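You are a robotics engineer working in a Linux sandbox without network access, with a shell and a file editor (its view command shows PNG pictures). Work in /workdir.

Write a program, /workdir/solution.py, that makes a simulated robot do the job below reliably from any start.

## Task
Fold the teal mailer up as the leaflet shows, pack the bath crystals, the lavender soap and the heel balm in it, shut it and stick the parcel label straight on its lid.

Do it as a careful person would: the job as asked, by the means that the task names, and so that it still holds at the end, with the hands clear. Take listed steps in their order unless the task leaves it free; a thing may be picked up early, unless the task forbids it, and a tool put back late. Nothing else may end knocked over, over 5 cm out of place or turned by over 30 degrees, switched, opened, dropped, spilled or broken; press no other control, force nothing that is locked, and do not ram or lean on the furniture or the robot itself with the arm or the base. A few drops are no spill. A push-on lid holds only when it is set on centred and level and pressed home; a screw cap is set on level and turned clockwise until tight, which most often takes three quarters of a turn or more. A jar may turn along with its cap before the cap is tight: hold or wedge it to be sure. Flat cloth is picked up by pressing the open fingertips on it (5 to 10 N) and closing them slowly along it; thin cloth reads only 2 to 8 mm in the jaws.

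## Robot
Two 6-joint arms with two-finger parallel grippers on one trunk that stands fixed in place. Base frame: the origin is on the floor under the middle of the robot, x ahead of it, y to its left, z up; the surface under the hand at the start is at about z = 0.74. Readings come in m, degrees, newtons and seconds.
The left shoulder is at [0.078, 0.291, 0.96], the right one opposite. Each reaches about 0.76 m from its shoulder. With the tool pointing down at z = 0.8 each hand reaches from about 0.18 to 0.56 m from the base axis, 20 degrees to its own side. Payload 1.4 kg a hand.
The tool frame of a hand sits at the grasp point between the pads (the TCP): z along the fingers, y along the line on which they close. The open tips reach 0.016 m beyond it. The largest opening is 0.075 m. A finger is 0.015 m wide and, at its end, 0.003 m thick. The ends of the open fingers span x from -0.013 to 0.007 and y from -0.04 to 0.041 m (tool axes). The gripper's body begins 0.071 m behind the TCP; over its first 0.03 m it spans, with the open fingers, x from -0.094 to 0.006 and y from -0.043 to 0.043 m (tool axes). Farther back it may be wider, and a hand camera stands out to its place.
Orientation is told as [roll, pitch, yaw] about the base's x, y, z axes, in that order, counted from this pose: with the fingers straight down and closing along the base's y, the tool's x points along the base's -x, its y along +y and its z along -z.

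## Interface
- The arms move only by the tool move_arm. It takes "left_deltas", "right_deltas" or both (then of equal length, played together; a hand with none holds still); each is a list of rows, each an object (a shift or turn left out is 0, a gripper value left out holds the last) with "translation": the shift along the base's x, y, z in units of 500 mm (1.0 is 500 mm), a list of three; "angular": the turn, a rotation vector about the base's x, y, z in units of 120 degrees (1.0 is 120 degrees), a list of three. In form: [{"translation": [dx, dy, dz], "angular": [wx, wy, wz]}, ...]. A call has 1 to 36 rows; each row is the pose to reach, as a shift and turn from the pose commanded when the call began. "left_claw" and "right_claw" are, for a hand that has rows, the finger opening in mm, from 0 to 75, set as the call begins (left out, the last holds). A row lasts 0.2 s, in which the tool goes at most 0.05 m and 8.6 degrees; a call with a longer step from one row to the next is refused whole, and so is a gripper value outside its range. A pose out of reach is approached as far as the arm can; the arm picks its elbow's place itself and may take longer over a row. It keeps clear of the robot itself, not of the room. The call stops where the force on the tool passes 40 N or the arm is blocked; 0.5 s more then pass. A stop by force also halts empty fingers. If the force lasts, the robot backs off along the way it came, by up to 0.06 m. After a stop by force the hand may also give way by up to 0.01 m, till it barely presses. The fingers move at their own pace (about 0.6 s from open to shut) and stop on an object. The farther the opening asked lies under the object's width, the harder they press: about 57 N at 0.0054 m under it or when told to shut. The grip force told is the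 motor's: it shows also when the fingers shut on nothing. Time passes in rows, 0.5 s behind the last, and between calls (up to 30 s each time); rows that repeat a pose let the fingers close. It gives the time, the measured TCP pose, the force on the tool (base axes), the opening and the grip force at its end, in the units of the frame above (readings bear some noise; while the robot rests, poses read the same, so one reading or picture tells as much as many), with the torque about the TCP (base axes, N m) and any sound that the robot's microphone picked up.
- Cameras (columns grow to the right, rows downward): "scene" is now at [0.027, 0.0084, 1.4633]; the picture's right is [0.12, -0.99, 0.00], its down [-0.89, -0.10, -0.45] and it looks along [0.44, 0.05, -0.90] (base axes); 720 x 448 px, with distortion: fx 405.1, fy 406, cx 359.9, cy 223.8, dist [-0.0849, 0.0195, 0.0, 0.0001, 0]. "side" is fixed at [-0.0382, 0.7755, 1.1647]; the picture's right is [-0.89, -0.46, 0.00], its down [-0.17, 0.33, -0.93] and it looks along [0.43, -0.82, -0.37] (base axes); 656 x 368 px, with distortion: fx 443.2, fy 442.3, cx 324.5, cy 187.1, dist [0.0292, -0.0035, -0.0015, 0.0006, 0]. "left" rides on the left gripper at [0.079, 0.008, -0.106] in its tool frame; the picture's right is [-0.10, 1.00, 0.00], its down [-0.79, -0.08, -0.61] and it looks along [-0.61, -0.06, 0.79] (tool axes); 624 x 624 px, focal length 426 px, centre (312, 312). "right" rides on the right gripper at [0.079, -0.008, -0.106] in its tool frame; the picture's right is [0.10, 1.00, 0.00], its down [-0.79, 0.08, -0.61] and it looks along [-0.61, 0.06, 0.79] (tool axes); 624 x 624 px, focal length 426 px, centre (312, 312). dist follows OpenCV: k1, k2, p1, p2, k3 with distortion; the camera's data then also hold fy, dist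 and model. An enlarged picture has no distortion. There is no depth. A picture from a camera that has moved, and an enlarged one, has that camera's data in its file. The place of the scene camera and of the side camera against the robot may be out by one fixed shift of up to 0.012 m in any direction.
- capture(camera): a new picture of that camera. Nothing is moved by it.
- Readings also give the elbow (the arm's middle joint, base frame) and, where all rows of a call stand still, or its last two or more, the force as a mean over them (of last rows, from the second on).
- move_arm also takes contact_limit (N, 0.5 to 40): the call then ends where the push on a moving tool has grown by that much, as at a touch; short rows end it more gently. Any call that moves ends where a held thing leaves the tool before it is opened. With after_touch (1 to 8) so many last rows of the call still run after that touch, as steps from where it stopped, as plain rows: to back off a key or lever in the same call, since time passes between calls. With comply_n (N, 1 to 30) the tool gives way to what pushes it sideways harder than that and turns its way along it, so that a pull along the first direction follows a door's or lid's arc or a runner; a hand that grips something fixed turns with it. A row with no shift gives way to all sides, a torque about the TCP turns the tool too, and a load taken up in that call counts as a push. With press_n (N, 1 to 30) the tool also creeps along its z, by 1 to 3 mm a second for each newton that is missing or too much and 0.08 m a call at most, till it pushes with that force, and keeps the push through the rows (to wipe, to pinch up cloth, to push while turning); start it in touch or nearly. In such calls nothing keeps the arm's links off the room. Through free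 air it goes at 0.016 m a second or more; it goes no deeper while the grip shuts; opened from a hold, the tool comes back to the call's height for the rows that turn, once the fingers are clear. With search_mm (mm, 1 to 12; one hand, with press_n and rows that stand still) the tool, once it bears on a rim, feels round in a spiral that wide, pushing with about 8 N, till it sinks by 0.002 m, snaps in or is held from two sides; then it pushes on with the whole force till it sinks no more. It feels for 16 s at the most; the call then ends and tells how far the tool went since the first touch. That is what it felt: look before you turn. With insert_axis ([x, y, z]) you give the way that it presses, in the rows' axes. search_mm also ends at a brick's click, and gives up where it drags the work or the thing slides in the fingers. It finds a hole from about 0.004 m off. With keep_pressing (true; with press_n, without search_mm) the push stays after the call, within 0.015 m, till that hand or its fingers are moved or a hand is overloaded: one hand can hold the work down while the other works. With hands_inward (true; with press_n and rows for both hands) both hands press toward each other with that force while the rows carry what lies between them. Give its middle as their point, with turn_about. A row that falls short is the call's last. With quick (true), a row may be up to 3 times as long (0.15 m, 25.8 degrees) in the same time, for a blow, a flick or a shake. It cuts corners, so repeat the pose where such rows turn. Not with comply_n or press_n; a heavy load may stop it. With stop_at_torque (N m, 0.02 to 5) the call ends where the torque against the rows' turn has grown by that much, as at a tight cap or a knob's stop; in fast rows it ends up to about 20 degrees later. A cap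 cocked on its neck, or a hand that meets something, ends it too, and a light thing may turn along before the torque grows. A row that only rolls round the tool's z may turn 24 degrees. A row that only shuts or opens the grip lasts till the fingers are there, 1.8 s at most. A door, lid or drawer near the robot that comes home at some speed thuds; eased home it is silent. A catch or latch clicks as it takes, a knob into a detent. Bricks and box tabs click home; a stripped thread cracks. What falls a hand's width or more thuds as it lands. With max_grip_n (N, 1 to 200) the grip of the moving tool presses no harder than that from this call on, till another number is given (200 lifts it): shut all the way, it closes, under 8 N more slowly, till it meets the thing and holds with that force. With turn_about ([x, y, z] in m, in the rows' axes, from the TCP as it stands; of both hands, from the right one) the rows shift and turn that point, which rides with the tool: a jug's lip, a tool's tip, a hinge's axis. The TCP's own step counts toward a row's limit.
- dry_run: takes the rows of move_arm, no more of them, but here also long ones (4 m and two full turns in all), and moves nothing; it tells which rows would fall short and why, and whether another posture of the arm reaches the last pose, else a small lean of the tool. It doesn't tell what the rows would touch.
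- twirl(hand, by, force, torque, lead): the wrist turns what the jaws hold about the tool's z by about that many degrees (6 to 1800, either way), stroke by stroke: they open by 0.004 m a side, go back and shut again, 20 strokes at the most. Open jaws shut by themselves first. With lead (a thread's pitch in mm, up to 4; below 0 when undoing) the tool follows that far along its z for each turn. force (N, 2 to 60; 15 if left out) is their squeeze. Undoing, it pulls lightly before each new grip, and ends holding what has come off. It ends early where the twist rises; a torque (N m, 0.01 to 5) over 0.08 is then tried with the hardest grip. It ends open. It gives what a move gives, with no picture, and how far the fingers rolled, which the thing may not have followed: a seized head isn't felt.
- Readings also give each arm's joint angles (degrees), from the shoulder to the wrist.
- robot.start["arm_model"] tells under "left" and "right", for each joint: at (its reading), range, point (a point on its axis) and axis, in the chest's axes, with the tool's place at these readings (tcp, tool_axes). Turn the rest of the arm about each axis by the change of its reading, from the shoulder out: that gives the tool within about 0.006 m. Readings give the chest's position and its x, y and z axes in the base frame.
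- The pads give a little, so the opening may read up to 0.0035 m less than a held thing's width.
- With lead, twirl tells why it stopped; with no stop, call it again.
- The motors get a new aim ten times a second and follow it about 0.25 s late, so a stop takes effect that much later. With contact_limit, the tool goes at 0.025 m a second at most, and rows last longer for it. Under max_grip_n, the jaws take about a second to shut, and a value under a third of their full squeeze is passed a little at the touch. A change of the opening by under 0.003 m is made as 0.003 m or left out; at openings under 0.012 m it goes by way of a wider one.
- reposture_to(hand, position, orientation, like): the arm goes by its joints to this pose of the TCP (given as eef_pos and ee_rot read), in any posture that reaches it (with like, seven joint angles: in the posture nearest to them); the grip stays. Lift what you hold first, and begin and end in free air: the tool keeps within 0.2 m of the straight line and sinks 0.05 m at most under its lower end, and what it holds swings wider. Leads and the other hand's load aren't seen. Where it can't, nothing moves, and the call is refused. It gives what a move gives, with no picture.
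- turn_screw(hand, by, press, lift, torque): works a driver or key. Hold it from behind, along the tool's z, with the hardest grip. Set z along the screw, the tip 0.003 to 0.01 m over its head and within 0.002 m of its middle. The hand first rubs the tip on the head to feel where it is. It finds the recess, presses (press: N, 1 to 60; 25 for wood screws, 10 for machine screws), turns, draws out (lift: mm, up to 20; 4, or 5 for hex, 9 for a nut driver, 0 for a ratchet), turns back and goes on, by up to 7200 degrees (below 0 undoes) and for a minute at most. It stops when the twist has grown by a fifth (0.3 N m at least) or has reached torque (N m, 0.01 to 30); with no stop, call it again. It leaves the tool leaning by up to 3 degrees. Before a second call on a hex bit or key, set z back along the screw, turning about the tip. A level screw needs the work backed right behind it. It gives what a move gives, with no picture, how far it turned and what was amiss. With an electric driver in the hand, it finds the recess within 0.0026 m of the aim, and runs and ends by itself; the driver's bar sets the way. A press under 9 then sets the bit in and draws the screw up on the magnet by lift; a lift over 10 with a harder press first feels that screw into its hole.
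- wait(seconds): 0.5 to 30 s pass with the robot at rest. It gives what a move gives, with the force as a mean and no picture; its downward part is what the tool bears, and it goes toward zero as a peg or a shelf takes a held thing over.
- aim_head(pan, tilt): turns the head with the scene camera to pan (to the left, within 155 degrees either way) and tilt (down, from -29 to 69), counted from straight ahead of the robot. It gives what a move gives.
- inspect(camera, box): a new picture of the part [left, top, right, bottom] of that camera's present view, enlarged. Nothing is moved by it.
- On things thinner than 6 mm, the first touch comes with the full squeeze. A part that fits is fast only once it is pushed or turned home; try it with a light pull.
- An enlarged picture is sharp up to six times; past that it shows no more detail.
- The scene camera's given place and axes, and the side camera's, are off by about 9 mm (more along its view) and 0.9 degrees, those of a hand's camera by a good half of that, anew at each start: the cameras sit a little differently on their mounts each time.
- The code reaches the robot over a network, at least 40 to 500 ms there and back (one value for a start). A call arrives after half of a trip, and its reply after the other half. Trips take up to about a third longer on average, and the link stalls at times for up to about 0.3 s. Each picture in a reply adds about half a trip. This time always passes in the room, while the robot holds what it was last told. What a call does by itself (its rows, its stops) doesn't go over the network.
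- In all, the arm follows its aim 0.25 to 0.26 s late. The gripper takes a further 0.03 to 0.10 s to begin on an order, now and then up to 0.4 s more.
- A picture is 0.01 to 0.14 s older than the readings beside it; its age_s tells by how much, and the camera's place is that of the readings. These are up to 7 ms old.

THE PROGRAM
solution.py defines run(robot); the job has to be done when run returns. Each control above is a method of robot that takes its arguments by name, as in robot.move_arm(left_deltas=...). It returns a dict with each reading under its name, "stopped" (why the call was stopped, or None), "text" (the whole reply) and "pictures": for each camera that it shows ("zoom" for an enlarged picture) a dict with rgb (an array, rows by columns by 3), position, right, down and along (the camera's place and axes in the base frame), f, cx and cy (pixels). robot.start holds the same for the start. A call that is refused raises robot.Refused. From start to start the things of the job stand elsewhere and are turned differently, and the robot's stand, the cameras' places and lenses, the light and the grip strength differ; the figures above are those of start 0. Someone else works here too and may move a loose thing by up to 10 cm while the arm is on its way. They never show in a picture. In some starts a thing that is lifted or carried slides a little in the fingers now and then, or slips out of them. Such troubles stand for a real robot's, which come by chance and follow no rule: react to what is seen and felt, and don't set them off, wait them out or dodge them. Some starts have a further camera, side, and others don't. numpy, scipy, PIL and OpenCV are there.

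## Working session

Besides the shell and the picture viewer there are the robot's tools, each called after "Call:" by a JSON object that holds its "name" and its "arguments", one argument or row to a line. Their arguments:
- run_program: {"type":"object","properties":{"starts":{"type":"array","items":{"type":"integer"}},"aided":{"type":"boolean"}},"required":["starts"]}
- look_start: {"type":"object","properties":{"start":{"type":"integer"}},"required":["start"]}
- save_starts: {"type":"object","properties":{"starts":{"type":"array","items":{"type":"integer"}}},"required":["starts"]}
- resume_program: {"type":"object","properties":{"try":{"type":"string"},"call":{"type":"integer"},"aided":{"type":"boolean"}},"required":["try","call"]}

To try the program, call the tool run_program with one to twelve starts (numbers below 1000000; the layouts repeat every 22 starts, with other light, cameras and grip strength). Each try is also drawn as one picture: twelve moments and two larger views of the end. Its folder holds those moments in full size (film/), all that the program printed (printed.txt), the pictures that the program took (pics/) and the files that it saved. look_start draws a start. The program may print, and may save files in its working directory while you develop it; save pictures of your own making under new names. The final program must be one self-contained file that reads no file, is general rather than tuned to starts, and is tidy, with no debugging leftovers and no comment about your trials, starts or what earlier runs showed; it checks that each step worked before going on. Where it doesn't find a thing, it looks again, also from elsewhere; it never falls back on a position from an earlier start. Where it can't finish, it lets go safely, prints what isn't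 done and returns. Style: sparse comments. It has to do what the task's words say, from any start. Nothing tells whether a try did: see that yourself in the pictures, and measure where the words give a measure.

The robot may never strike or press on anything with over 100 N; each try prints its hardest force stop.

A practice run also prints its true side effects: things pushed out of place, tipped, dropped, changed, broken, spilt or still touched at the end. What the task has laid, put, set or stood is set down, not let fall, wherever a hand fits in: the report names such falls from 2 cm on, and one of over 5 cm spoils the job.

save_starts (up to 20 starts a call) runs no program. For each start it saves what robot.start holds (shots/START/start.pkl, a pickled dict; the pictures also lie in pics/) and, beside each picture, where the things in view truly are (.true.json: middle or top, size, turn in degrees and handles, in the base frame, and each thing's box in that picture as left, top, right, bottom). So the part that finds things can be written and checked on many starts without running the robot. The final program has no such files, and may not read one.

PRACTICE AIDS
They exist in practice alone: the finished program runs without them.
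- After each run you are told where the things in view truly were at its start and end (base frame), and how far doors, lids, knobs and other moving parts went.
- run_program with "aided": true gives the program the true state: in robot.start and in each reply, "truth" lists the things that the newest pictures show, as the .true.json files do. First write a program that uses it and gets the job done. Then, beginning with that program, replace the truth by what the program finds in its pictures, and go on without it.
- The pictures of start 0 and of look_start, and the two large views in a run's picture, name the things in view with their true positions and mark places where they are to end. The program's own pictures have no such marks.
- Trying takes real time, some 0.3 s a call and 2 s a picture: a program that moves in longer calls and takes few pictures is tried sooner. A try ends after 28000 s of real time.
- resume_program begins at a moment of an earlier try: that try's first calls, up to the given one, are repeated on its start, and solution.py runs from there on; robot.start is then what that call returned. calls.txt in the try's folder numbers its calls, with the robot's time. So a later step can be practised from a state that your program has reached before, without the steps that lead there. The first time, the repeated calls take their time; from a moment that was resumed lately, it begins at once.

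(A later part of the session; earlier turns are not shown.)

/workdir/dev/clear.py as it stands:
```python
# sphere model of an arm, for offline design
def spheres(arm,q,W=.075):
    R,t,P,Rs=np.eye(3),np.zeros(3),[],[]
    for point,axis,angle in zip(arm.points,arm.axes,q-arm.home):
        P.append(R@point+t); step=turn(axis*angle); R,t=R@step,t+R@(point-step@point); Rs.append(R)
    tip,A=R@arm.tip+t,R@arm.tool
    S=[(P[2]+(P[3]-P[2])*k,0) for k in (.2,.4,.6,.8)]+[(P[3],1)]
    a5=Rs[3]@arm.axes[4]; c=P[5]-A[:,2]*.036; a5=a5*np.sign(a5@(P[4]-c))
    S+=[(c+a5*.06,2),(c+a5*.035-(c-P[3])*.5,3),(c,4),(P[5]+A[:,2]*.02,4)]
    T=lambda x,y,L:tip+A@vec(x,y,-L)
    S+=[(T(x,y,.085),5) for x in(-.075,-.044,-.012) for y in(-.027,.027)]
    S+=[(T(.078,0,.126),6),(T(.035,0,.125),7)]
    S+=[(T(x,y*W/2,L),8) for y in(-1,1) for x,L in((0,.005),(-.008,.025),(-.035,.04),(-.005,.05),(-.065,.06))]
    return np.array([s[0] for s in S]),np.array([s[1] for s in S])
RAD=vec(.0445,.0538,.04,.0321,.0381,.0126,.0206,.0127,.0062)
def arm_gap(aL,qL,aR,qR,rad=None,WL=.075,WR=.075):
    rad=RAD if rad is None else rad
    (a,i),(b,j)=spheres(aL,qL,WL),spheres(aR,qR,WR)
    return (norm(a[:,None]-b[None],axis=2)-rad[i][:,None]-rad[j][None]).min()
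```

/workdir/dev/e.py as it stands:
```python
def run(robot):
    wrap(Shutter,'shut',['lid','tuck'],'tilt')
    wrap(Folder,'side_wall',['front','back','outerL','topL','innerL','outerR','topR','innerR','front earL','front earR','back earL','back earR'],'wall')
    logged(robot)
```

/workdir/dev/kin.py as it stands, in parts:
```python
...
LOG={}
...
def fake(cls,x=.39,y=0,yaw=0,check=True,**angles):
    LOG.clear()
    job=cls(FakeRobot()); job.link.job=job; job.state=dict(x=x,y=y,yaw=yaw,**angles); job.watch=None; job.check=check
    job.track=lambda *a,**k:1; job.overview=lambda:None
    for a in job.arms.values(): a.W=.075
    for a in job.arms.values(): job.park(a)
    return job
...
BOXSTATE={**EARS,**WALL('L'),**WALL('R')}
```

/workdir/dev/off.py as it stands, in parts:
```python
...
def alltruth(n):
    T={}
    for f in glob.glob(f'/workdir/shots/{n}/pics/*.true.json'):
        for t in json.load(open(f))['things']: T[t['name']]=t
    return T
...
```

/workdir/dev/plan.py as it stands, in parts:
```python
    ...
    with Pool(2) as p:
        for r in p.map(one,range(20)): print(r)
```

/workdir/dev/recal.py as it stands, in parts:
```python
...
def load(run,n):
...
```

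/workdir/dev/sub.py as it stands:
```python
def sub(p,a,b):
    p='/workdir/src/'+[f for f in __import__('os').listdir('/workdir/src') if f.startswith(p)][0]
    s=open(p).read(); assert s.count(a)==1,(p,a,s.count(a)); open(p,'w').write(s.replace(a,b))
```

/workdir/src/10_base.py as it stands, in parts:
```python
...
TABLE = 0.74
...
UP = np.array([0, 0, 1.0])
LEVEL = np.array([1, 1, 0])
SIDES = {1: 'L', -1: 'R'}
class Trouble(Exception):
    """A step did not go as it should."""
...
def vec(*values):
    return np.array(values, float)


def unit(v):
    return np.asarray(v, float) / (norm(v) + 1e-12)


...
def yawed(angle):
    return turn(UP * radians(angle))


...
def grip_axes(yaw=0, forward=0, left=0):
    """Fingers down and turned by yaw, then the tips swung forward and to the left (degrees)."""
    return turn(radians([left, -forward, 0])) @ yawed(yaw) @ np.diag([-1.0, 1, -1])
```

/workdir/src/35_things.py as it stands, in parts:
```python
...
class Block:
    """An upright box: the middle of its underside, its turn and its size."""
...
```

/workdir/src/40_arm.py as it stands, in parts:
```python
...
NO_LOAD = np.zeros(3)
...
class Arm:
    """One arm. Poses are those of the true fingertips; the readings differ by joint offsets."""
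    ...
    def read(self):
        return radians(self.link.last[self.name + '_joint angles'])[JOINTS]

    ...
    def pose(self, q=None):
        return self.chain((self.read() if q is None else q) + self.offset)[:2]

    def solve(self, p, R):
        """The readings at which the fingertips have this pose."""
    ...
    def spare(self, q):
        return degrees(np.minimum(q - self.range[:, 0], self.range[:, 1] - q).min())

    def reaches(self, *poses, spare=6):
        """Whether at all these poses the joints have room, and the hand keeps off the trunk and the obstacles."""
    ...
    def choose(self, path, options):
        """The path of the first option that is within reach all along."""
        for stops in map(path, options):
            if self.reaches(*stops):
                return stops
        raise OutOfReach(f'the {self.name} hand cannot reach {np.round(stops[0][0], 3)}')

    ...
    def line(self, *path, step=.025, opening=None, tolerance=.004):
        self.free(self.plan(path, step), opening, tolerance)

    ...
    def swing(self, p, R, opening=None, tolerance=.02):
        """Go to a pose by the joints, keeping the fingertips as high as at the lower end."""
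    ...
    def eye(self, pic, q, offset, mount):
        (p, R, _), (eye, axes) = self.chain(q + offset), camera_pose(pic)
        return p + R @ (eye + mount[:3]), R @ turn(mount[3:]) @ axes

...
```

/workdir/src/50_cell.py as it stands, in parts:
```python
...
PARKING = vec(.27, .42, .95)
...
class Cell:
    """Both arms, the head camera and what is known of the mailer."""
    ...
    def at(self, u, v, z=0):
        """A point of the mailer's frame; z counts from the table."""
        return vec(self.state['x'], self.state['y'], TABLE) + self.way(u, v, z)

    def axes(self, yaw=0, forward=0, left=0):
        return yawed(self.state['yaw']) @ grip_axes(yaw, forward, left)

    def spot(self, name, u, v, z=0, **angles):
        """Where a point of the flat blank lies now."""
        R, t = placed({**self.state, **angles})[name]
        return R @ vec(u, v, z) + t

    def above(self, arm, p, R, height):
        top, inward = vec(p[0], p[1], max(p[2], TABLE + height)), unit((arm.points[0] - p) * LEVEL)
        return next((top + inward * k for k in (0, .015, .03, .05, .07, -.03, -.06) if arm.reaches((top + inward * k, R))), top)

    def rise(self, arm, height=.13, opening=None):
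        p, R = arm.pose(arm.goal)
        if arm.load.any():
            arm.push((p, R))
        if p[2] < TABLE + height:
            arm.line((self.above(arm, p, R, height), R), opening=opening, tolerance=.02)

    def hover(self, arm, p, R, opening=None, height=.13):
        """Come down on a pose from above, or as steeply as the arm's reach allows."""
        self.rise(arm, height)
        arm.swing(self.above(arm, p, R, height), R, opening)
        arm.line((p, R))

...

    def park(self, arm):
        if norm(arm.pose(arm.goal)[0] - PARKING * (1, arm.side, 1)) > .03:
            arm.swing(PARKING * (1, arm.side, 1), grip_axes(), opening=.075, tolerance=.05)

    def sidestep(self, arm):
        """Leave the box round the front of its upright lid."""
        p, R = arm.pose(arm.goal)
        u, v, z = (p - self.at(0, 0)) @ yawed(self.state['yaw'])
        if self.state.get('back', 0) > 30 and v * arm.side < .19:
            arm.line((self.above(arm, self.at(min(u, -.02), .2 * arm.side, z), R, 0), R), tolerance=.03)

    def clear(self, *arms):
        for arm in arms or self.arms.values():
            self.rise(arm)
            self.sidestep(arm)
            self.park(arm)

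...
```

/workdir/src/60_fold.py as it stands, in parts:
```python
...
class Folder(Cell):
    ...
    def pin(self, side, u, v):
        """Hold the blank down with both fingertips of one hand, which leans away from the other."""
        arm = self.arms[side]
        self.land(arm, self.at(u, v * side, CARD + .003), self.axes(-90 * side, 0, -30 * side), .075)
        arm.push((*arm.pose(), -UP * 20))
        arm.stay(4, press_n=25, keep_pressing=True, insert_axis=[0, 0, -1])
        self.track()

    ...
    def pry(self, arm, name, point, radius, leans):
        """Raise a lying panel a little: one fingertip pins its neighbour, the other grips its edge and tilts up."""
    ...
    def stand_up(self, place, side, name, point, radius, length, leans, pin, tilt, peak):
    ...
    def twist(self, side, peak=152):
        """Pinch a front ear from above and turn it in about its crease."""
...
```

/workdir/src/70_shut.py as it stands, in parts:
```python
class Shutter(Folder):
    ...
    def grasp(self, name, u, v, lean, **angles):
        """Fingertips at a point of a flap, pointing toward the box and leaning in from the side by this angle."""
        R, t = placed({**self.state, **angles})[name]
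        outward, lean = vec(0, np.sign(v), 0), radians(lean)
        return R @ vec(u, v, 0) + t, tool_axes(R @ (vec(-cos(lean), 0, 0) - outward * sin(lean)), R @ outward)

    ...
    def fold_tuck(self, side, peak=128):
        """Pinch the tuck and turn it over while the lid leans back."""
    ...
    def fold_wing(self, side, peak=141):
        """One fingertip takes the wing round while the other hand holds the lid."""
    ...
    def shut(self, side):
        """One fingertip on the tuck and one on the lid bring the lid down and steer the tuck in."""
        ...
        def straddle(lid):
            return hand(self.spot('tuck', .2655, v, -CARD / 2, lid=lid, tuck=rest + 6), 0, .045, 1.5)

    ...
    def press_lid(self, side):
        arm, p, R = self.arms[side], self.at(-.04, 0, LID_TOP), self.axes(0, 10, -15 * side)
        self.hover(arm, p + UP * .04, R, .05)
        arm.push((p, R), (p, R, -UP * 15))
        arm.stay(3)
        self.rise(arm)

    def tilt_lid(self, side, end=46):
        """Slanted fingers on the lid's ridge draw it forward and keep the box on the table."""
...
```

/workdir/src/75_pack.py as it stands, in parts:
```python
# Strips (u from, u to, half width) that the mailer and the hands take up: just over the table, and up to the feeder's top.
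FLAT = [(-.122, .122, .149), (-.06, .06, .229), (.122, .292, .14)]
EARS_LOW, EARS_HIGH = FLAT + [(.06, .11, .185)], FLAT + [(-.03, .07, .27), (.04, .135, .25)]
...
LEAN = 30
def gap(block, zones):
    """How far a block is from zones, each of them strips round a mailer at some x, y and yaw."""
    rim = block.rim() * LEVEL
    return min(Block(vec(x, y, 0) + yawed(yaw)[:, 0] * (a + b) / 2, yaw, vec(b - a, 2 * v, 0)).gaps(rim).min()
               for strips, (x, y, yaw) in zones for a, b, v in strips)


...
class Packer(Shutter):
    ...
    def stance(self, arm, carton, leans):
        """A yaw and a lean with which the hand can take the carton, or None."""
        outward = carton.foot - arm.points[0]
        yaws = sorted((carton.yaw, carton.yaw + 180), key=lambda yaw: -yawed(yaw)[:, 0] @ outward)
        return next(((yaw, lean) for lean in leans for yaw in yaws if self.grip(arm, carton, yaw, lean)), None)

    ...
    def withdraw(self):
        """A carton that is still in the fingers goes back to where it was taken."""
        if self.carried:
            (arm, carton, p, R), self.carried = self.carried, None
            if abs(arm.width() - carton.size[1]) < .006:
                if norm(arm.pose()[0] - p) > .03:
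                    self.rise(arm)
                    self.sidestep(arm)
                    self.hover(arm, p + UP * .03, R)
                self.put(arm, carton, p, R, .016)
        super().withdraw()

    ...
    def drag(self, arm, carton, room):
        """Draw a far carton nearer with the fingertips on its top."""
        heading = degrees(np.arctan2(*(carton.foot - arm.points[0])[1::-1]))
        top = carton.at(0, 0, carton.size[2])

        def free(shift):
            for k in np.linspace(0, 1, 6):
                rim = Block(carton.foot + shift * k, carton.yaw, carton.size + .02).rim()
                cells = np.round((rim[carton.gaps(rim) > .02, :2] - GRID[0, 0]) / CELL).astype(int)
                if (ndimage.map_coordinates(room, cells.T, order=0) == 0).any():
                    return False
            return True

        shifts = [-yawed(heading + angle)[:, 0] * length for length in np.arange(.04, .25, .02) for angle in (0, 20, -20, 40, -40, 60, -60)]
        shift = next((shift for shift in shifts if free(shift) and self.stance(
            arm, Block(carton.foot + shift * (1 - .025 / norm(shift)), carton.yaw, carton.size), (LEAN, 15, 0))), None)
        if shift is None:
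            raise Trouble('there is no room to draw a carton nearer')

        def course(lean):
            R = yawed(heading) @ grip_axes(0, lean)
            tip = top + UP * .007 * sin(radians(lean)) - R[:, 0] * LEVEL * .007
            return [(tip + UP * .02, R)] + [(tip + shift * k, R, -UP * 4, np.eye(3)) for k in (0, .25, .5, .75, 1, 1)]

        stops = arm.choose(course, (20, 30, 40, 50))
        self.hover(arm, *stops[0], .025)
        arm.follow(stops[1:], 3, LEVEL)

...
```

```bash
cd /workdir; for s in 9 10 14 17; do echo == $s; tail -22 runs/096_start$s/log.txt | cut -c1-220 | grep -v "^  File\|^    " ; done; cat dev/off.py | head -40
```

```text
== 9
603 angle wingL 1.460 true 0.6 @(393,1,-1)
603 TROUBLE the right hand cannot reach [ 0.27 -0.42  0.99] (386,-14,-2.0) 
603 angle wingL 1.463 true 0.6 @(393,1,-1)
603 TROUBLE the right hand cannot reach [ 0.27 -0.42  0.99] (386,-14,-2.0) 
603 angle wingL 1.463 true 0.6 @(393,1,-1)
FAILED 603 Trouble('the wingL is not folded') (386,-14,-2.0) 

   T bath crystals [-8. 20. 11.] 178 0
   T lavender soap [-10. -47.  11.] 178 0
   T heel balm [-4. 14. 27.] -1 0
   T parcel label [ 196. -287.   75.] -49 0
== 10
687 angle wingL 6.289 true 5.7 @(389,1,-0)
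689 TROUBLE the right hand cannot reach [ 0.471 -0.084  0.987] (393,7,1.0) lid=-7 wingL=6
692 angle wingL 6.459 true 5.7 @(389,1,-0)
694 TROUBLE the right hand cannot reach [ 0.471 -0.084  0.987] (393,7,1.0) lid=-7 wingL=6
697 angle wingL 6.338 true 5.7 @(389,1,-0)
FAILED 697 Trouble('the wingL is not folded') (393,7,1.0) lid=-7 topL=86 wingL=6

   T bath crystals [ 2. 38. 11.] -179 0
   T lavender soap [  4. -29.  11.] 0 0
   T heel balm [-2. 36. 27.] -178 0
   T parcel label [ 162. -366.   75.] -120 0
== 14
610 angle wingL -0.350 true 0.5 @(391,0,-0)
610 TROUBLE the right hand cannot reach [ 0.27 -0.42  0.99] (379,-14,-3.0) 
610 angle wingL -0.354 true 0.5 @(391,0,-0)
610 TROUBLE the right hand cannot reach [ 0.27 -0.42  0.99] (379,-14,-3.0) 
610 angle wingL -0.354 true 0.5 @(391,0,-0)
FAILED 610 Trouble('the wingL is not folded') (379,-14,-3.0) 

   T bath crystals [-11.  21.  11.] 177 0
   T lavender soap [-15. -44.  11.] -3 0
   T heel balm [-4. 17. 27.] -1 0
   T parcel label [ 175. -227.   75.] -118 0
== 17
582 angle wingL 0.908 true 0.6 @(392,-1,-0)
582 TROUBLE the right hand cannot reach [ 0.27 -0.42  0.99] (383,-20,-3.0) 
582 angle wingL 0.910 true 0.6 @(392,-1,-0)
582 TROUBLE the right hand cannot reach [ 0.27 -0.42  0.99] (383,-20,-3.0) 
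582 angle wingL 0.911 true 0.6 @(392,-1,-0)
FAILED 582 Trouble('the wingL is not folded') (383,-20,-3.0) 

   T bath crystals [-10.  16.  11.] 176 0
   T lavender soap [-16. -50.  11.] 176 0
   T heel balm [-4. 11. 27.] 176 0
   T parcel label [ 173. -300.   75.] -52 0
# offline access to the solution's code
import glob
for _f in sorted(glob.glob('/workdir/src/[1-8]*.py')): exec(compile(open(_f).read(),_f,'exec'))
exec(open('/workdir/dev/devrun.py').read())
class FakeRobot:
    def __init__(s,n=0): s.start=pickle.load(open('/workdir/shots/%d/start.pkl'%n,'rb'))
def loadpic(f):
    p={k:(np.array(v) if isinstance(v,list) else v) for k,v in json.load(open(f[:-4]+'.json')).items()}
    p['rgb']=cv2.imread(f)[...,::-1].copy(); return prepared(p)
def alltruth(n):
    T={}
    for f in glob.glob(f'/workdir/shots/{n}/pics/*.true.json'):
        for t in json.load(open(f))['things']: T[t['name']]=t
    return T
def overlay(state,pic):
    im=pic['rgb'].copy()
    for name,(R,t) in placed(state).items():
        P=np.c_[PANELS[name][3],np.zeros(len(PANELS[name][3]))]@R.T+t
        if ((P-pic['position'])@pic['along']).min()<.02: continue
        cv2.polylines(im,[np.round((project(pic,P)-.5)*8).astype(np.int32)],True,(255,0,0),1,cv2.LINE_AA,3)
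    return im
```

Call:
{"name": "save_starts", "arguments": {
  "starts": [20,21]
}}

```text
shots/20: start.pkl, pics/000_scene.true.json, pics/000_right.true.json, pics/000_left.true.json, pics/000_side.true.json
shots/21: start.pkl, pics/000_scene.true.json, pics/000_right.true.json, pics/000_left.true.json, pics/000_side.true.json
```

```bash
cd /workdir; cat > dev/offs.py <<'E'
exec(open('/workdir/dev/kin.py').read())
Cell.note=lambda *a:None
Cell.nip=lambda s,arm,t,g:setattr(arm,'W',t)
def offsets():
    O={}
    for f in sorted(glob.glob('/workdir/runs/09[1-9]_start*/ck_cal.pkl')+glob.glob('/workdir/runs/1*_start*/ck_cal.pkl')):
        d,arms,n,last=pickle.load(open(f,'rb')); O[int(f.split('start')[1].split('/')[0].split('_')[0])]={s:arms[s]['offset'] for s in arms}
    return O
OFFS=offsets()
def fk(o,x=.39,y=0,yaw=0,check=False,**angles):
    job=fake(Labeller,x,y,yaw,check,**angles)
    for s in job.arms: job.arms[s].offset=o[s].copy()
    for a in job.arms.values(): a.swing(PARKING*(1,a.side,1),grip_axes())
    return job
E
cat > dev/t.py <<'E'
exec(open('/workdir/dev/offs.py').read())
print(len(OFFS)); A=np.degrees([v for o in OFFS.values() for v in o.values()]); print(A.std(0),abs(A).max(0))
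job=fk(OFFS[10],.389,0,0,**BOXSTATE,lid=-7); arm=job.arms[-1]
print(np.degrees(arm.range))
for lid in (-10,-5,0,5):
  job.state['lid']=lid
  for lean in (25,30,40,50,60):
    out=[]
    for o in OFFS.values():
        arm.offset=o[-1]
        p,R=job.grasp('tuck',.268,-.052,lean); sp=[]
        for d in (0,.03,.05):
            try: sp.append(arm.spare(arm.solve(p-R[:,2]*d,R)))
            except OutOfReach: sp.append(0)
        out.append(sp)
    print(lid,lean,np.min(out,0).round(),np.median(out,0).round())
arm.offset=OFFS[10][-1]; p,R=job.grasp('tuck',.268,-.052,40); print(np.degrees(arm.solve(p,R)))
E
python dev/t.py
```

```text
19
[1.4826 0.3262 0.4379 2.1458 1.3278 2.211 ] [3.0171 0.8659 1.8013 5.3102 3.2177 4.9268]
[[-148.  173.]
 [ -88.  118.]
 [   2.  175.]
 [ -88.   88.]
 [   2.  178.]
 [-118.  118.]]
-10 25 [0 0 0] [0. 0. 0.]
-10 30 [0 0 0] [0. 0. 0.]
-10 40 [0. 0. 0.] [9. 0. 0.]
-10 50 [15.  6.  0.] [21. 13.  6.]
-10 60 [25. 17. 10.] [28. 23. 17.]
-5 25 [0. 0. 0.] [5. 0. 0.]
-5 30 [5. 0. 0.] [11.  0.  0.]
-5 40 [15.  8.  0.] [22. 14.  9.]
-5 50 [25. 17. 12.] [32. 24. 18.]
-5 60 [27. 26. 20.] [30. 29. 26.]
0 25 [11.  5.  0.] [18. 11.  6.]
0 30 [16. 10.  5.] [23. 16. 11.]
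0 40 [25. 19. 14.] [32. 25. 21.]
0 50 [34. 27. 22.] [40. 34. 29.]
0 60 [28. 27. 26.] [32. 31. 30.]
5 25 [22. 16. 11.] [28. 22. 18.]
5 30 [26. 20. 16.] [32. 26. 22.]
5 40 [34. 28. 24.] [41. 35. 30.]
5 50 [41. 36. 31.] [44. 41. 38.]
5 60 [30. 28. 27.] [34. 32. 31.]
[ 26.4484  22.1258  85.4363  46.8137  58.6254 -62.0637]
```

```bash
cd /workdir; python - <<'E'
exec(open('/workdir/dev/sub.py').read())
sub('50','''        top, inward = vec(p[0], p[1], max(p[2], TABLE + height)), unit((arm.points[0] - p) * LEVEL)
        return next((top + inward * k for k in (0, .015, .03, .05, .07, -.03, -.06) if arm.reaches((top + inward * k, R))), top)
''','''        """The nearest point to this height over p that the hand can reach."""
        inward = unit((arm.points[0] - p) * LEVEL)
        tops = [vec(p[0], p[1], max(p[2], TABLE + height - less)) + inward * k
                for less in (0, .02, .04) for k in (0, .015, .03, .05, .07, -.03, -.06)]
        return next((top for top in tops if arm.reaches((top, R))), tops[-7])
''')
sub('50','''        if p[2] < TABLE + height:
            arm.line(''','''        if p[2] < TABLE + height and not self.parked(arm):
            arm.line(''')
sub('50','''    def park(self, arm):
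        if norm(arm.pose(arm.goal)[0] - PARKING * (1, arm.side, 1)) > .03:
''','''    def parked(self, arm):
        return norm(arm.pose(arm.goal)[0] - PARKING * (1, arm.side, 1)) < .03

    def park(self, arm):
        if not self.parked(arm):
''')
sub('70','''        arm = self.arms[side]
        p, R = self.grasp('tuck', .268, .052 * side, 40)
''','''        def approach(lean):
            p, R = self.grasp('tuck', .268, .052 * side, lean)
            return [(p, R), (p - R[:, 2] * .05, R)]

        arm = self.arms[side]
        p, R = arm.choose(approach, (40, 47, 54, 60))[0]
''')
E
cat > dev/t.py <<'E'
exec(open('/workdir/dev/offs.py').read())
from multiprocessing import Pool
import collections
def one(a):
    n,x,y,yaw,lid=a; out=[]
    job=fk(OFFS[n],x,y,yaw,**BOXSTATE,lid=lid)
    def T(name,f):
        LOG.update(gap=1,rows=0,calls=0,near={})
        try: f(); job.clear()
        except Trouble as e:
            out.append((name,str(e)[:50]))
            for arm in job.arms.values(): arm.goal=arm.solve(PARKING*(1,arm.side,1),grip_axes()); arm.load=NO_LOAD
        if LOG['gap']<.004: out.append((name,'gap%.0f'%(LOG['gap']*1e3)))
    T('wingL',lambda:job.fold_wing(1)); T('wingR',lambda:job.fold_wing(-1)); T('tuck',lambda:job.fold_tuck(1))
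    job.state.update(tuck=72,lid=lid-10); T('tilt',lambda:job.tilt_lid(1)); job.state['lid']=18+lid; T('shut',lambda:job.shut(1)); job.state.update(lid=91,tuck=89)
    T('side',lambda:job.hover(job.arms[1], job.at(0, .15, .1), job.axes(-90, 0, -40), .075)); T('press',lambda:job.press_lid(1)); T('rub',job.rub)
    return a,out
jobs=[(n,x,y,yaw,lid) for n in OFFS for x,y,yaw,lid in((.38,0,0,3),(.40,.01,3,-8),(.415,-.01,-3,-8),(.415,0,0,0))]
with Pool(2) as p:
    C=collections.defaultdict(list)
    for a,out in p.map(one,jobs):
        for name,e in out: C[a[1:],name].append((a[0],e))
for k,v in C.items(): print(k,len(v),v[:2])
E
time python dev/t.py
```

```text
((0.4, 0.01, 3, -8), 'wingL') 17 [(1, 'the right hand cannot reach [ 0.39  -0.191  0.978]'), (2, 'the right hand cannot reach [ 0.39  -0.191  0.978]')]
((0.4, 0.01, 3, -8), 'wingR') 2 [(1, 'the left hand cannot reach [0.37  0.209 0.983]'), (8, 'the left hand cannot reach [0.37  0.209 0.983]')]
((0.415, -0.01, -3, -8), 'wingR') 19 [(1, 'the left hand cannot reach [0.497 0.038 0.949]'), (2, 'the left hand cannot reach [0.497 0.038 0.949]')]
((0.415, -0.01, -3, -8), 'shut') 19 [(1, 'the left hand cannot reach [ 0.449 -0.009  0.935]'), (2, 'the left hand cannot reach [ 0.449 -0.009  0.935]')]
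((0.415, -0.01, -3, -8), 'wingL') 3 [(9, 'the right hand cannot reach [ 0.385 -0.209  0.978]'), (14, 'the right hand cannot reach [ 0.403 -0.192  0.978]')]
real	1m4.823s
user	2m2.663s
sys	0m0.303s
```

```bash
cd /workdir; python - <<'E'
exec(open('/workdir/dev/sub.py').read())
sub('70','''            p, R = self.grasp('tuck', .268, .052 * side, lean)
            return [(p, R), (p - R[:, 2] * .05, R)]

        arm = self.arms[side]
        p, R = arm.choose(approach, (40, 47, 54, 60))[0]
''','''            R = self.grasp('tuck', .268, .052 * side, lean, lid=max(self.state.get('lid', 0), 0))[1]
            return [(p, R), (p - R[:, 2] * .05, R)]

        arm, p = self.arms[side], self.spot('tuck', .268, .052 * side)
        R = arm.choose(approach, (40, 47, 54, 60))[0][1]
''')
sub('70','''tuck=rest + 6), 0, .045, 1.5)''','''tuck=rest + 6), max(14 - .7 * lid, 0), .045, 1.5)''')
sub('50','''            self.sidestep(arm)
            self.park(arm)
''','''            with contextlib.suppress(OutOfReach):
                self.sidestep(arm)
            self.park(arm)
''')
E
time python dev/t.py; sed -i 's/range(20)/range(22)/' dev/plan.py; python dev/plan.py | cut -c1-260
```

```text
0 e0.214 (0.39,0.02) (0.38,0.02) (0.39,0.00) t1.0 room16 sw105,93,82,72,62,54 h:l0>(0.41,-0.42) b:l30>(0.52,0.40) | skew0
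1 e0.290 (0.39,0.02) (0.38,0.02) (0.39,0.00) t0.8 room81 sw64,82,98,106,113,121 l:l30>(0.42,0.43) h:l30>(0.46,-0.42) b:l30>(0.49,0.35) | skew0
2 e0.258 (0.40,0.02) (0.39,0.02) (0.39,0.00) t0.7 room60 sw1,33,66,82,96,110 l:l30>(0.42,0.41) | skew0
3 e0.278 (0.38,0.02) (0.37,0.02) (0.39,0.00) t0.7 room38 sw48,68,88,103,92,82 h:l30>(0.41,-0.40) | skew0
4 e0.334 (0.42,0.02) (0.41,0.02) (0.40,0.00) t0.5 room61 sw134,126,112,111,107,61 h:l30>(0.42,-0.39) b:l30>(0.41,0.41) | skew0
5 e0.242 (0.39,0.02) (0.37,0.04) (0.39,0.00) t1.0 room15 sw130,127,124,122,119,117 l:l30>(0.46,0.40) h:l30>(0.34,-0.47) | skew0
6 e0.266 (0.41,0.05) (0.40,0.05) (0.39,0.00) t0.9 room23 sw67,80,97,110,114,88 h:l30>(0.42,-0.39) | l:DRAG(-0.08,0.00) skew0
7 e0.270 (0.38,0.02) (0.37,0.02) (0.39,0.00) t0.9 room32 sw97,102,111,120,105,89 b:l30>(0.36,0.43) | skew0
8 e0.222 (0.39,0.14) (0.38,0.14) (0.39,0.00) t1.0 room16 sw0,0,15,30,48,66 l:l30>(0.52,0.40) b:l30>(0.47,0.49) | skew0
9 e0.258 (0.40,0.02) (0.39,0.02) (0.39,0.00) t0.9 room18 sw127,115,103,91,78,66 h:l30>(0.42,-0.39) | skew-20
10 e0.254 (0.39,0.02) (0.38,0.02) (0.39,0.00) t1.1 room69 sw138,134,130,128,127,127 l:l30>(0.46,0.46) h:l30>(0.41,-0.39) | skew0
11 e0.254 (0.39,0.02) (0.38,0.02) (0.39,0.00) t1.0 room100 sw0,21,50,80,112,144 b:l30>(0.42,0.41) | skew0
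12 e0.246 (0.39,0.12) (0.37,0.14) (0.39,0.00) t0.8 room19 sw29,51,73,86,81,78 l:l15>(0.42,0.52) h:l30>(0.42,-0.39) | skew0
13 e0.218 (0.39,0.03) (0.38,0.03) (0.39,0.00) t1.1 room21 sw22,33,46,58,71,86 l:l30>(0.44,0.41) | skew0
14 e0.218 (0.38,0.07) (0.37,0.07) (0.39,0.00) t1.1 room17 sw54,62,71,79,87,93 | skew0
15 e0.266 (0.41,0.02) (0.40,0.02) (0.39,0.00) t0.7 room44 sw143,136,129,121,114,106 h:l30>(0.42,-0.39) | skew0
16 e0.298 (0.39,0.02) (0.38,0.02) (0.39,0.00) t0.6 room35 sw101,96,92,89,86,84 h:l30>(0.42,-0.40) l:l30>(0.42,0.41) | b:DRAG(-0.08,-0.01) skew0
17 e0.218 (0.39,0.02) (0.38,0.02) (0.39,0.00) t1.0 room20 sw132,123,114,103,92,81 h:l30>(0.42,-0.39) | skew-20
18 e0.254 (0.39,0.15) (0.38,0.15) (0.39,0.00) t0.9 room9 sw19,32,46,59,60,60 h:l30>(0.42,-0.39) l:l30>(0.52,0.43) | b:l42>(0.41,0.38) skew0
19 e0.274 (0.38,0.02) (0.37,0.02) (0.39,0.00) t0.9 room24 sw76,76,80,75,58,41 l:l30>(0.47,0.38) b:l30>(0.36,0.41) | skew0
20 e0.290 (0.39,0.03) (0.38,0.03) (0.39,0.00) t0.8 room17 sw33,51,71,93,95,76 !!there is no room to draw a carton nearer
21 e0.306 (0.40,0.03) (0.39,0.03) (0.39,0.00) t0.5 room24 sw81,86,80,62,43,24 l:l30>(0.47,0.49) | h:l42>(0.42,-0.39) skew0
real	1m7.195s
user	2m7.621s
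sys	0m0.299s
```

```bash
cd /workdir; python - <<'E'
import cv2,numpy as np
a=cv2.imread('shots/20/pics/000_scene.png'); b=cv2.imread('shots/18/pics/000_scene.png')
cv2.imwrite('/tmp/a.png',np.hstack([a,b]))
exec(open('/workdir/dev/off.py').read())
for n in (20,18):
    for k,t in alltruth(n).items():
        if 'mailer ' not in k and "mailer'" not in k: print(n,k,t.get('centre'),t.get('yaw'))
E
cat runs/096_start20/log.txt | cut -c1-160 | head -12
```

```text
20 teal mailer [0.412, 0.071, 0.741] -123.0
20 bath crystals [0.606, 0.345, 0.748] 164.0
20 lavender soap [0.678, 0.17, 0.748] -97.0
20 heel balm [0.373, -0.465, 0.748] 151.0
20 parcel label [0.547, -0.294, 0.815] -100.0
18 teal mailer [0.428, 0.13, 0.741] -83.0
18 bath crystals [0.658, 0.394, 0.748] 46.0
18 lavender soap [0.404, 0.451, 0.748] -23.0
18 heel balm [0.339, -0.203, 0.748] 144.0
18 parcel label [0.581, -0.113, 0.815] -109.0
50 observe (412,65,-34.6)  0.971 1.252 TRUE (412,71,-33.0) lid=-90 
CK cal 50 | est (412,65,-34.6)  | true (412,71,-33.0) lid=-90
51 places 0.270 [0.38 0.02 0.  ] [0.37 0.02 0.  ] [0.39 0.   0.  ] 
54 TROUBLE there is no room to draw a carton nearer (412,71,-33.0) lid=-90
54 TROUBLE there is no room to draw a carton nearer (412,71,-33.0) lid=-90
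54 TROUBLE there is no room to draw a carton nearer (412,71,-33.0) lid=-90
54 TROUBLE there is no room to draw a carton nearer (412,71,-33.0) lid=-90
54 TROUBLE there is no room to draw a carton nearer (412,71,-33.0) lid=-90
54 TROUBLE there is no room to draw a carton nearer (412,71,-33.0) lid=-90
54 TROUBLE there is no room to draw a carton nearer (412,71,-33.0) lid=-90
54 TROUBLE there is no room to draw a carton nearer (412,71,-33.0) lid=-90
FAILED 54 Trouble('a carton lies in the way') (412,71,-33.0) lid=-90
```

View /tmp/a.png

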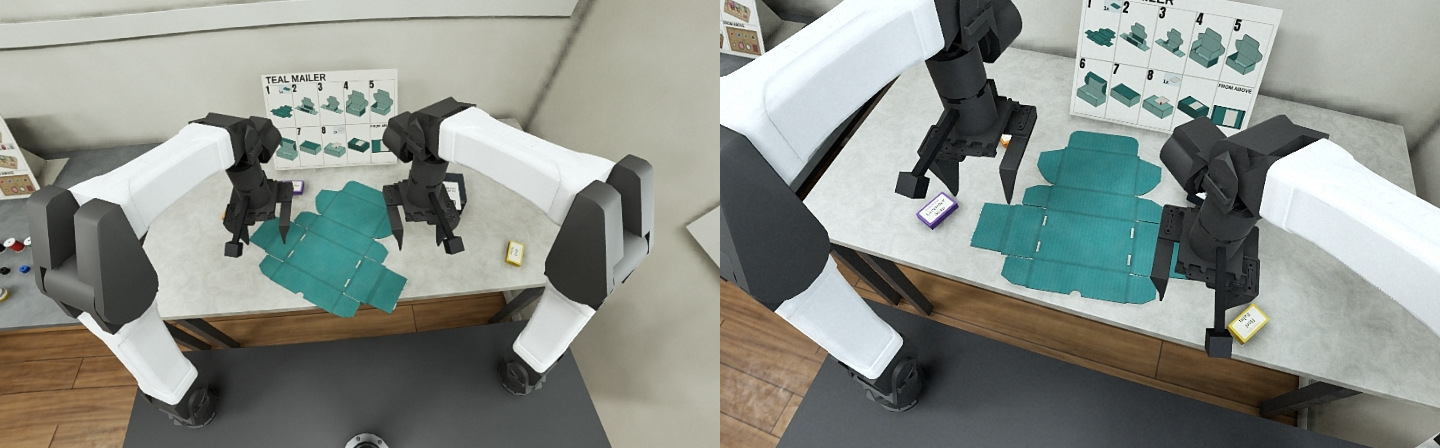

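```bash
cd /workdir; python - <<'E'
exec(open('/workdir/dev/sub.py').read())
sub('75','''(.122, .292, .14)]''','''(.122, .222, .14), (.222, .292, .095)]''')
sub('75','''        shifts = [-yawed(heading + angle)[:, 0] * length for length in np.arange(.04, .25, .02) for angle in (0, 20, -20, 40, -40, 60, -60)]
        shift = next((shift for shift in shifts if free(shift) and self.stance(
            arm, Block(carton.foot + shift * (1 - .025 / norm(shift)), carton.yaw, carton.size), (LEAN, 15, 0))), None)
        if shift is None:
            raise Trouble('there is no room to draw a carton nearer')

        def course(lean):
            R = yawed(heading) @ grip_axes(0, lean)
            tip = top + UP * .007 * sin(radians(lean)) - R[:, 0] * LEVEL * .007
            return [(tip + UP * .02, R)] + [(tip + shift * k, R, -UP * 4, np.eye(3)) for k in (0, .25, .5, .75, 1, 1)]

        stops = arm.choose(course, (20, 30, 40, 50))
''','''        def useful(shift):
            moved = Block(carton.foot + shift - unit(shift) * .025, carton.yaw, carton.size)
            return self.stance(arm, moved, (LEAN, 15, 0)) or gap(carton, self.zones) < .02 < gap(moved, self.zones)

        shifts = [-yawed(heading + side * angle)[:, 0] * length for length in np.arange(.04, .25, .02) for angle in range(0, 101, 20) for side in SIDES]
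        shift = next((shift for shift in shifts if free(shift) and useful(shift)), None)
        if shift is None:
            raise Trouble('there is no room to draw a carton nearer')

        def course(lean):
            R = yawed(heading) @ grip_axes(0, lean)
            tip = top + UP * .007 * sin(radians(lean)) - R[:, 0] * LEVEL * .007
            return [(tip + UP * .02, R)] + [(tip + shift * k, R, -UP * 4, np.eye(3)) for k in (0, .25, .5, .75, 1, 1)]

        stops = arm.choose(course, (20, 30, 40, 50))
''')
E
python dev/plan.py | cut -c1-260 | grep -E "^(6|8|12|16|18|20|21) "
cat > dev/t2.py <<'E'
exec(open('/workdir/dev/offs.py').read())
from multiprocessing import Pool
import collections
def one(a):
    n,x,y,yaw=a; out=[]
    job=fk(OFFS[n],x,y,yaw); L,R=job.arms[1],job.arms[-1]
    def T(name,f):
        LOG.update(gap=1,rows=0,calls=0,near={})
        try: f(); job.clear()
        except Trouble as e:
            out.append((name,str(e)[4:50]))
            for arm in job.arms.values(): arm.goal=arm.solve(PARKING*(1,arm.side,1),grip_axes()); arm.load=NO_LOAD
        if LOG['gap']<.004: out.append((name,'gap%.0f'%(LOG['gap']*1e3)))
    job.bring=lambda *a:None
    def until(c,done,work,tries=3):
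        name=c[4:-15]; job.state[name]=0; T('pry '+name,work); job.state[name]=13; T('turn '+name,work); job.state[name]=90
    job.until=until
    job.stand_up(0*UP, 1, 'front', (-.059, FV), .063, .19, (0, .2, .4), (.052, .075), 27, 147)
    for s in SIDES: job.state['front ear'+SIDES[s]]=0; T('twist%d'%s,lambda:job.twist(s))
    for side in SIDES: job.stand_up(0*UP, side, 'back ear' + SIDES[side], (.085, .095 * side), .054, .059, (.3, .42, .55, .7), (.02, .13), 33, 152)
    return a,out
FV=.055
if __name__=='__main__':
  jobs=[(n,x,y,0) for n in list(OFFS)[::3] for x in(.37,.39,.41,.435) for y in (0,.08,.12,.16)]
  with Pool(2) as p:
    C=collections.defaultdict(list)
    for a,out in p.map(one,jobs):
        for name,e in out: C[a[1:],name].append((a[0],e))
  for k,v in sorted(C.items()): print(k,len(v),v[:1])
E
time python dev/t2.py
```

```text
6 e0.266 (0.41,0.05) (0.40,0.05) (0.39,0.00) t0.9 room23 sw109,107,106,111,114,88 h:l30>(0.42,-0.39) | l:DRAG(-0.08,0.00) skew0
8 e0.222 (0.39,0.14) (0.38,0.14) (0.39,0.00) t1.1 room16 sw0,0,15,30,48,66 l:l30>(0.52,0.40) b:l30>(0.47,0.49) | skew0
12 e0.246 (0.39,0.12) (0.37,0.14) (0.39,0.00) t1.0 room19 sw29,51,73,86,81,78 l:l15>(0.42,0.52) h:l30>(0.42,-0.39) | skew0
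16 e0.298 (0.39,0.02) (0.38,0.02) (0.39,0.00) t0.7 room35 sw101,96,92,89,86,84 h:l30>(0.42,-0.40) l:l30>(0.42,0.41) | b:DRAG(-0.08,-0.01) skew0
18 e0.254 (0.39,0.15) (0.38,0.15) (0.39,0.00) t1.1 room9 sw19,32,46,59,60,60 h:l30>(0.42,-0.39) l:l30>(0.52,0.43) | b:l42>(0.41,0.38) skew0
20 e0.290 (0.39,0.03) (0.38,0.03) (0.39,0.00) t0.9 room17 sw66,70,83,97,95,76 l:DRAG(0.00,0.04) | l:DRAG(-0.14,0.02) skew0
21 e0.306 (0.40,0.02) (0.39,0.02) (0.39,0.00) t0.7 room45 sw81,85,81,69,57,45 h:l42>(0.42,-0.39) | skew0
((0.37, 0.12, 0), 'turn front') 6 [(1, 'left hand cannot reach [0.252 0.175 0.758]')]
((0.37, 0.16, 0), 'pry back earR') 7 [(1, 'right hand cannot reach [0.455 0.038 0.753]')]
((0.37, 0.16, 0), 'turn front') 7 [(1, 'left hand cannot reach [0.252 0.215 0.758]')]
((0.39, 0.16, 0), 'pry back earR') 7 [(1, 'right hand cannot reach [0.475 0.038 0.753]')]
((0.39, 0.16, 0), 'turn front') 7 [(1, 'left hand cannot reach [0.272 0.215 0.758]')]
((0.39, 0.16, 0), 'twist-1') 7 [(1, 'right hand cannot reach [0.365 0.084 0.771]')]
((0.41, 0.16, 0), 'pry back earR') 7 [(1, 'right hand cannot reach [0.495 0.038 0.753]')]
((0.41, 0.16, 0), 'twist-1') 7 [(1, 'right hand cannot reach [0.39  0.074 0.771]')]
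((0.435, 0.12, 0), 'pry back earR') 7 [(1, 'right hand cannot reach [ 0.52  -0.002  0.753]')]
((0.435, 0.12, 0), 'twist-1') 7 [(1, 'right hand cannot reach [0.411 0.042 0.771]')]
((0.435, 0.16, 0), 'pry back earR') 7 [(1, 'right hand cannot reach [0.52  0.038 0.753]')]
((0.435, 0.16, 0), 'twist-1') 7 [(1, 'right hand cannot reach [0.415 0.06  0.771]')]
real	1m56.203s
user	3m44.131s
sys	0m0.387s
```

```bash
cd /workdir; cat > dev/t3.py <<'E'
src=open('/workdir/dev/t2.py').read().split("if __name__")[0].replace("job.stand_up(0*UP, 1, 'front', (-.059, FV)","job.stand_up(0*UP, -1, 'front', (-.059, -FV)")
exec(src)
jobs=[(n,x,y,0) for n in list(OFFS)[::4] for x in(.355,.37,.39,.41) for y in (.06,.11,.13,.145)]
with Pool(2) as p:
    C=collections.defaultdict(list)
    for a,out in p.map(one,jobs):
        for name,e in out: C[a[1:],name].append((a[0],e))
for k,v in sorted(C.items()): print(k,len(v),v[:1])
job=fk(OFFS[1],.39,.15,0,front=90); a=job.arms[-1]
sv=Arm.solve
def solve(s,p,R):
    r=s.range; s.range=r*1+np.array([-1,1]); 
    try: q=sv(s,p,R)
    finally: s.range=r
    m=np.degrees(np.minimum(q-r[:,0],r[:,1]-q))
    if m.min()<LOG.get('m',(9,))[0] and s.side==-1: LOG['m']=(m.min(),m.argmin(),np.degrees(q).round())
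    return q
Arm.solve=solve; Arm.reaches=lambda *a,**k:True
job.state['front earR']=0; job.twist(-1); print(LOG.pop('m',0)); job.clear()
for l in (.3,.55,.7): job.pry(a,'back earR',(.085,-.095),.054,(l,)); print(l,LOG.pop('m',0)); job.clear()
E
time python dev/t3.py
```

```text
((0.41, 0.145, 0), 'pry back earR') 5 [(1, 'right hand cannot reach [0.495 0.023 0.753]')]
((0.41, 0.145, 0), 'twist-1') 5 [(1, 'right hand cannot reach [0.386 0.067 0.771]')]
0Traceback (most recent call last):
  File "/workdir/dev/t3.py", line 20, in <module>
    for l in (.3,.55,.7): job.pry(a,'back earR',(.085,-.095),.054,(l,)); print(l,LOG.pop('m',0)); job.clear()
                          ~~~~~~~^^^^^^^^^^^^^^^^^^^^^^^^^^^^^^^^^^^^^^
  File "/workdir/src/60_fold.py", line 97, in pry
    arm.push(*path[3:-3], step=.004, opening=radius - .02, max_grip_n=17)
    ~~~~~~~~^^^^^^^^^^^^^^^^^^^^^^^^^^^^^^^^^^^^^^^^^^^^^^^^^^^^^^^^^^^^^
  File "/workdir/src/40_arm.py", line 242, in push
    return self.link.push({self: path}, **options)
           ~~~~~~~~~~~~~~^^^^^^^^^^^^^^^^^^^^^^^^^
  File "/workdir/src/40_arm.py", line 57, in push
    return self.play({arm: arm.plan(path, step) for arm, path in paths.items()}, **options)
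                           ~~~~~~~~^^^^^^^^^^^^
  File "/workdir/src/40_arm.py", line 172, in plan
    plan.append((self.solve(p0 + (p - p0) * k, turn(w * k) @ R0), load0 + (load - load0) * k))
                 ~~~~~~~~~~^^^^^^^^^^^^^^^^^^^^^^^^^^^^^^^^^^^^^
  File "/workdir/dev/t3.py", line 13, in solve
    try: q=sv(s,p,R)
           ~~^^^^^^^
  File "/workdir/src/40_arm.py", line 139, in solve
    raise OutOfReach(f'the {self.name} hand cannot reach {np.round(p, 3)}')
OutOfReach: the right hand cannot reach [0.475 0.037 0.748]

real	1m24.365s
user	2m42.481s
sys	0m0.326s
```

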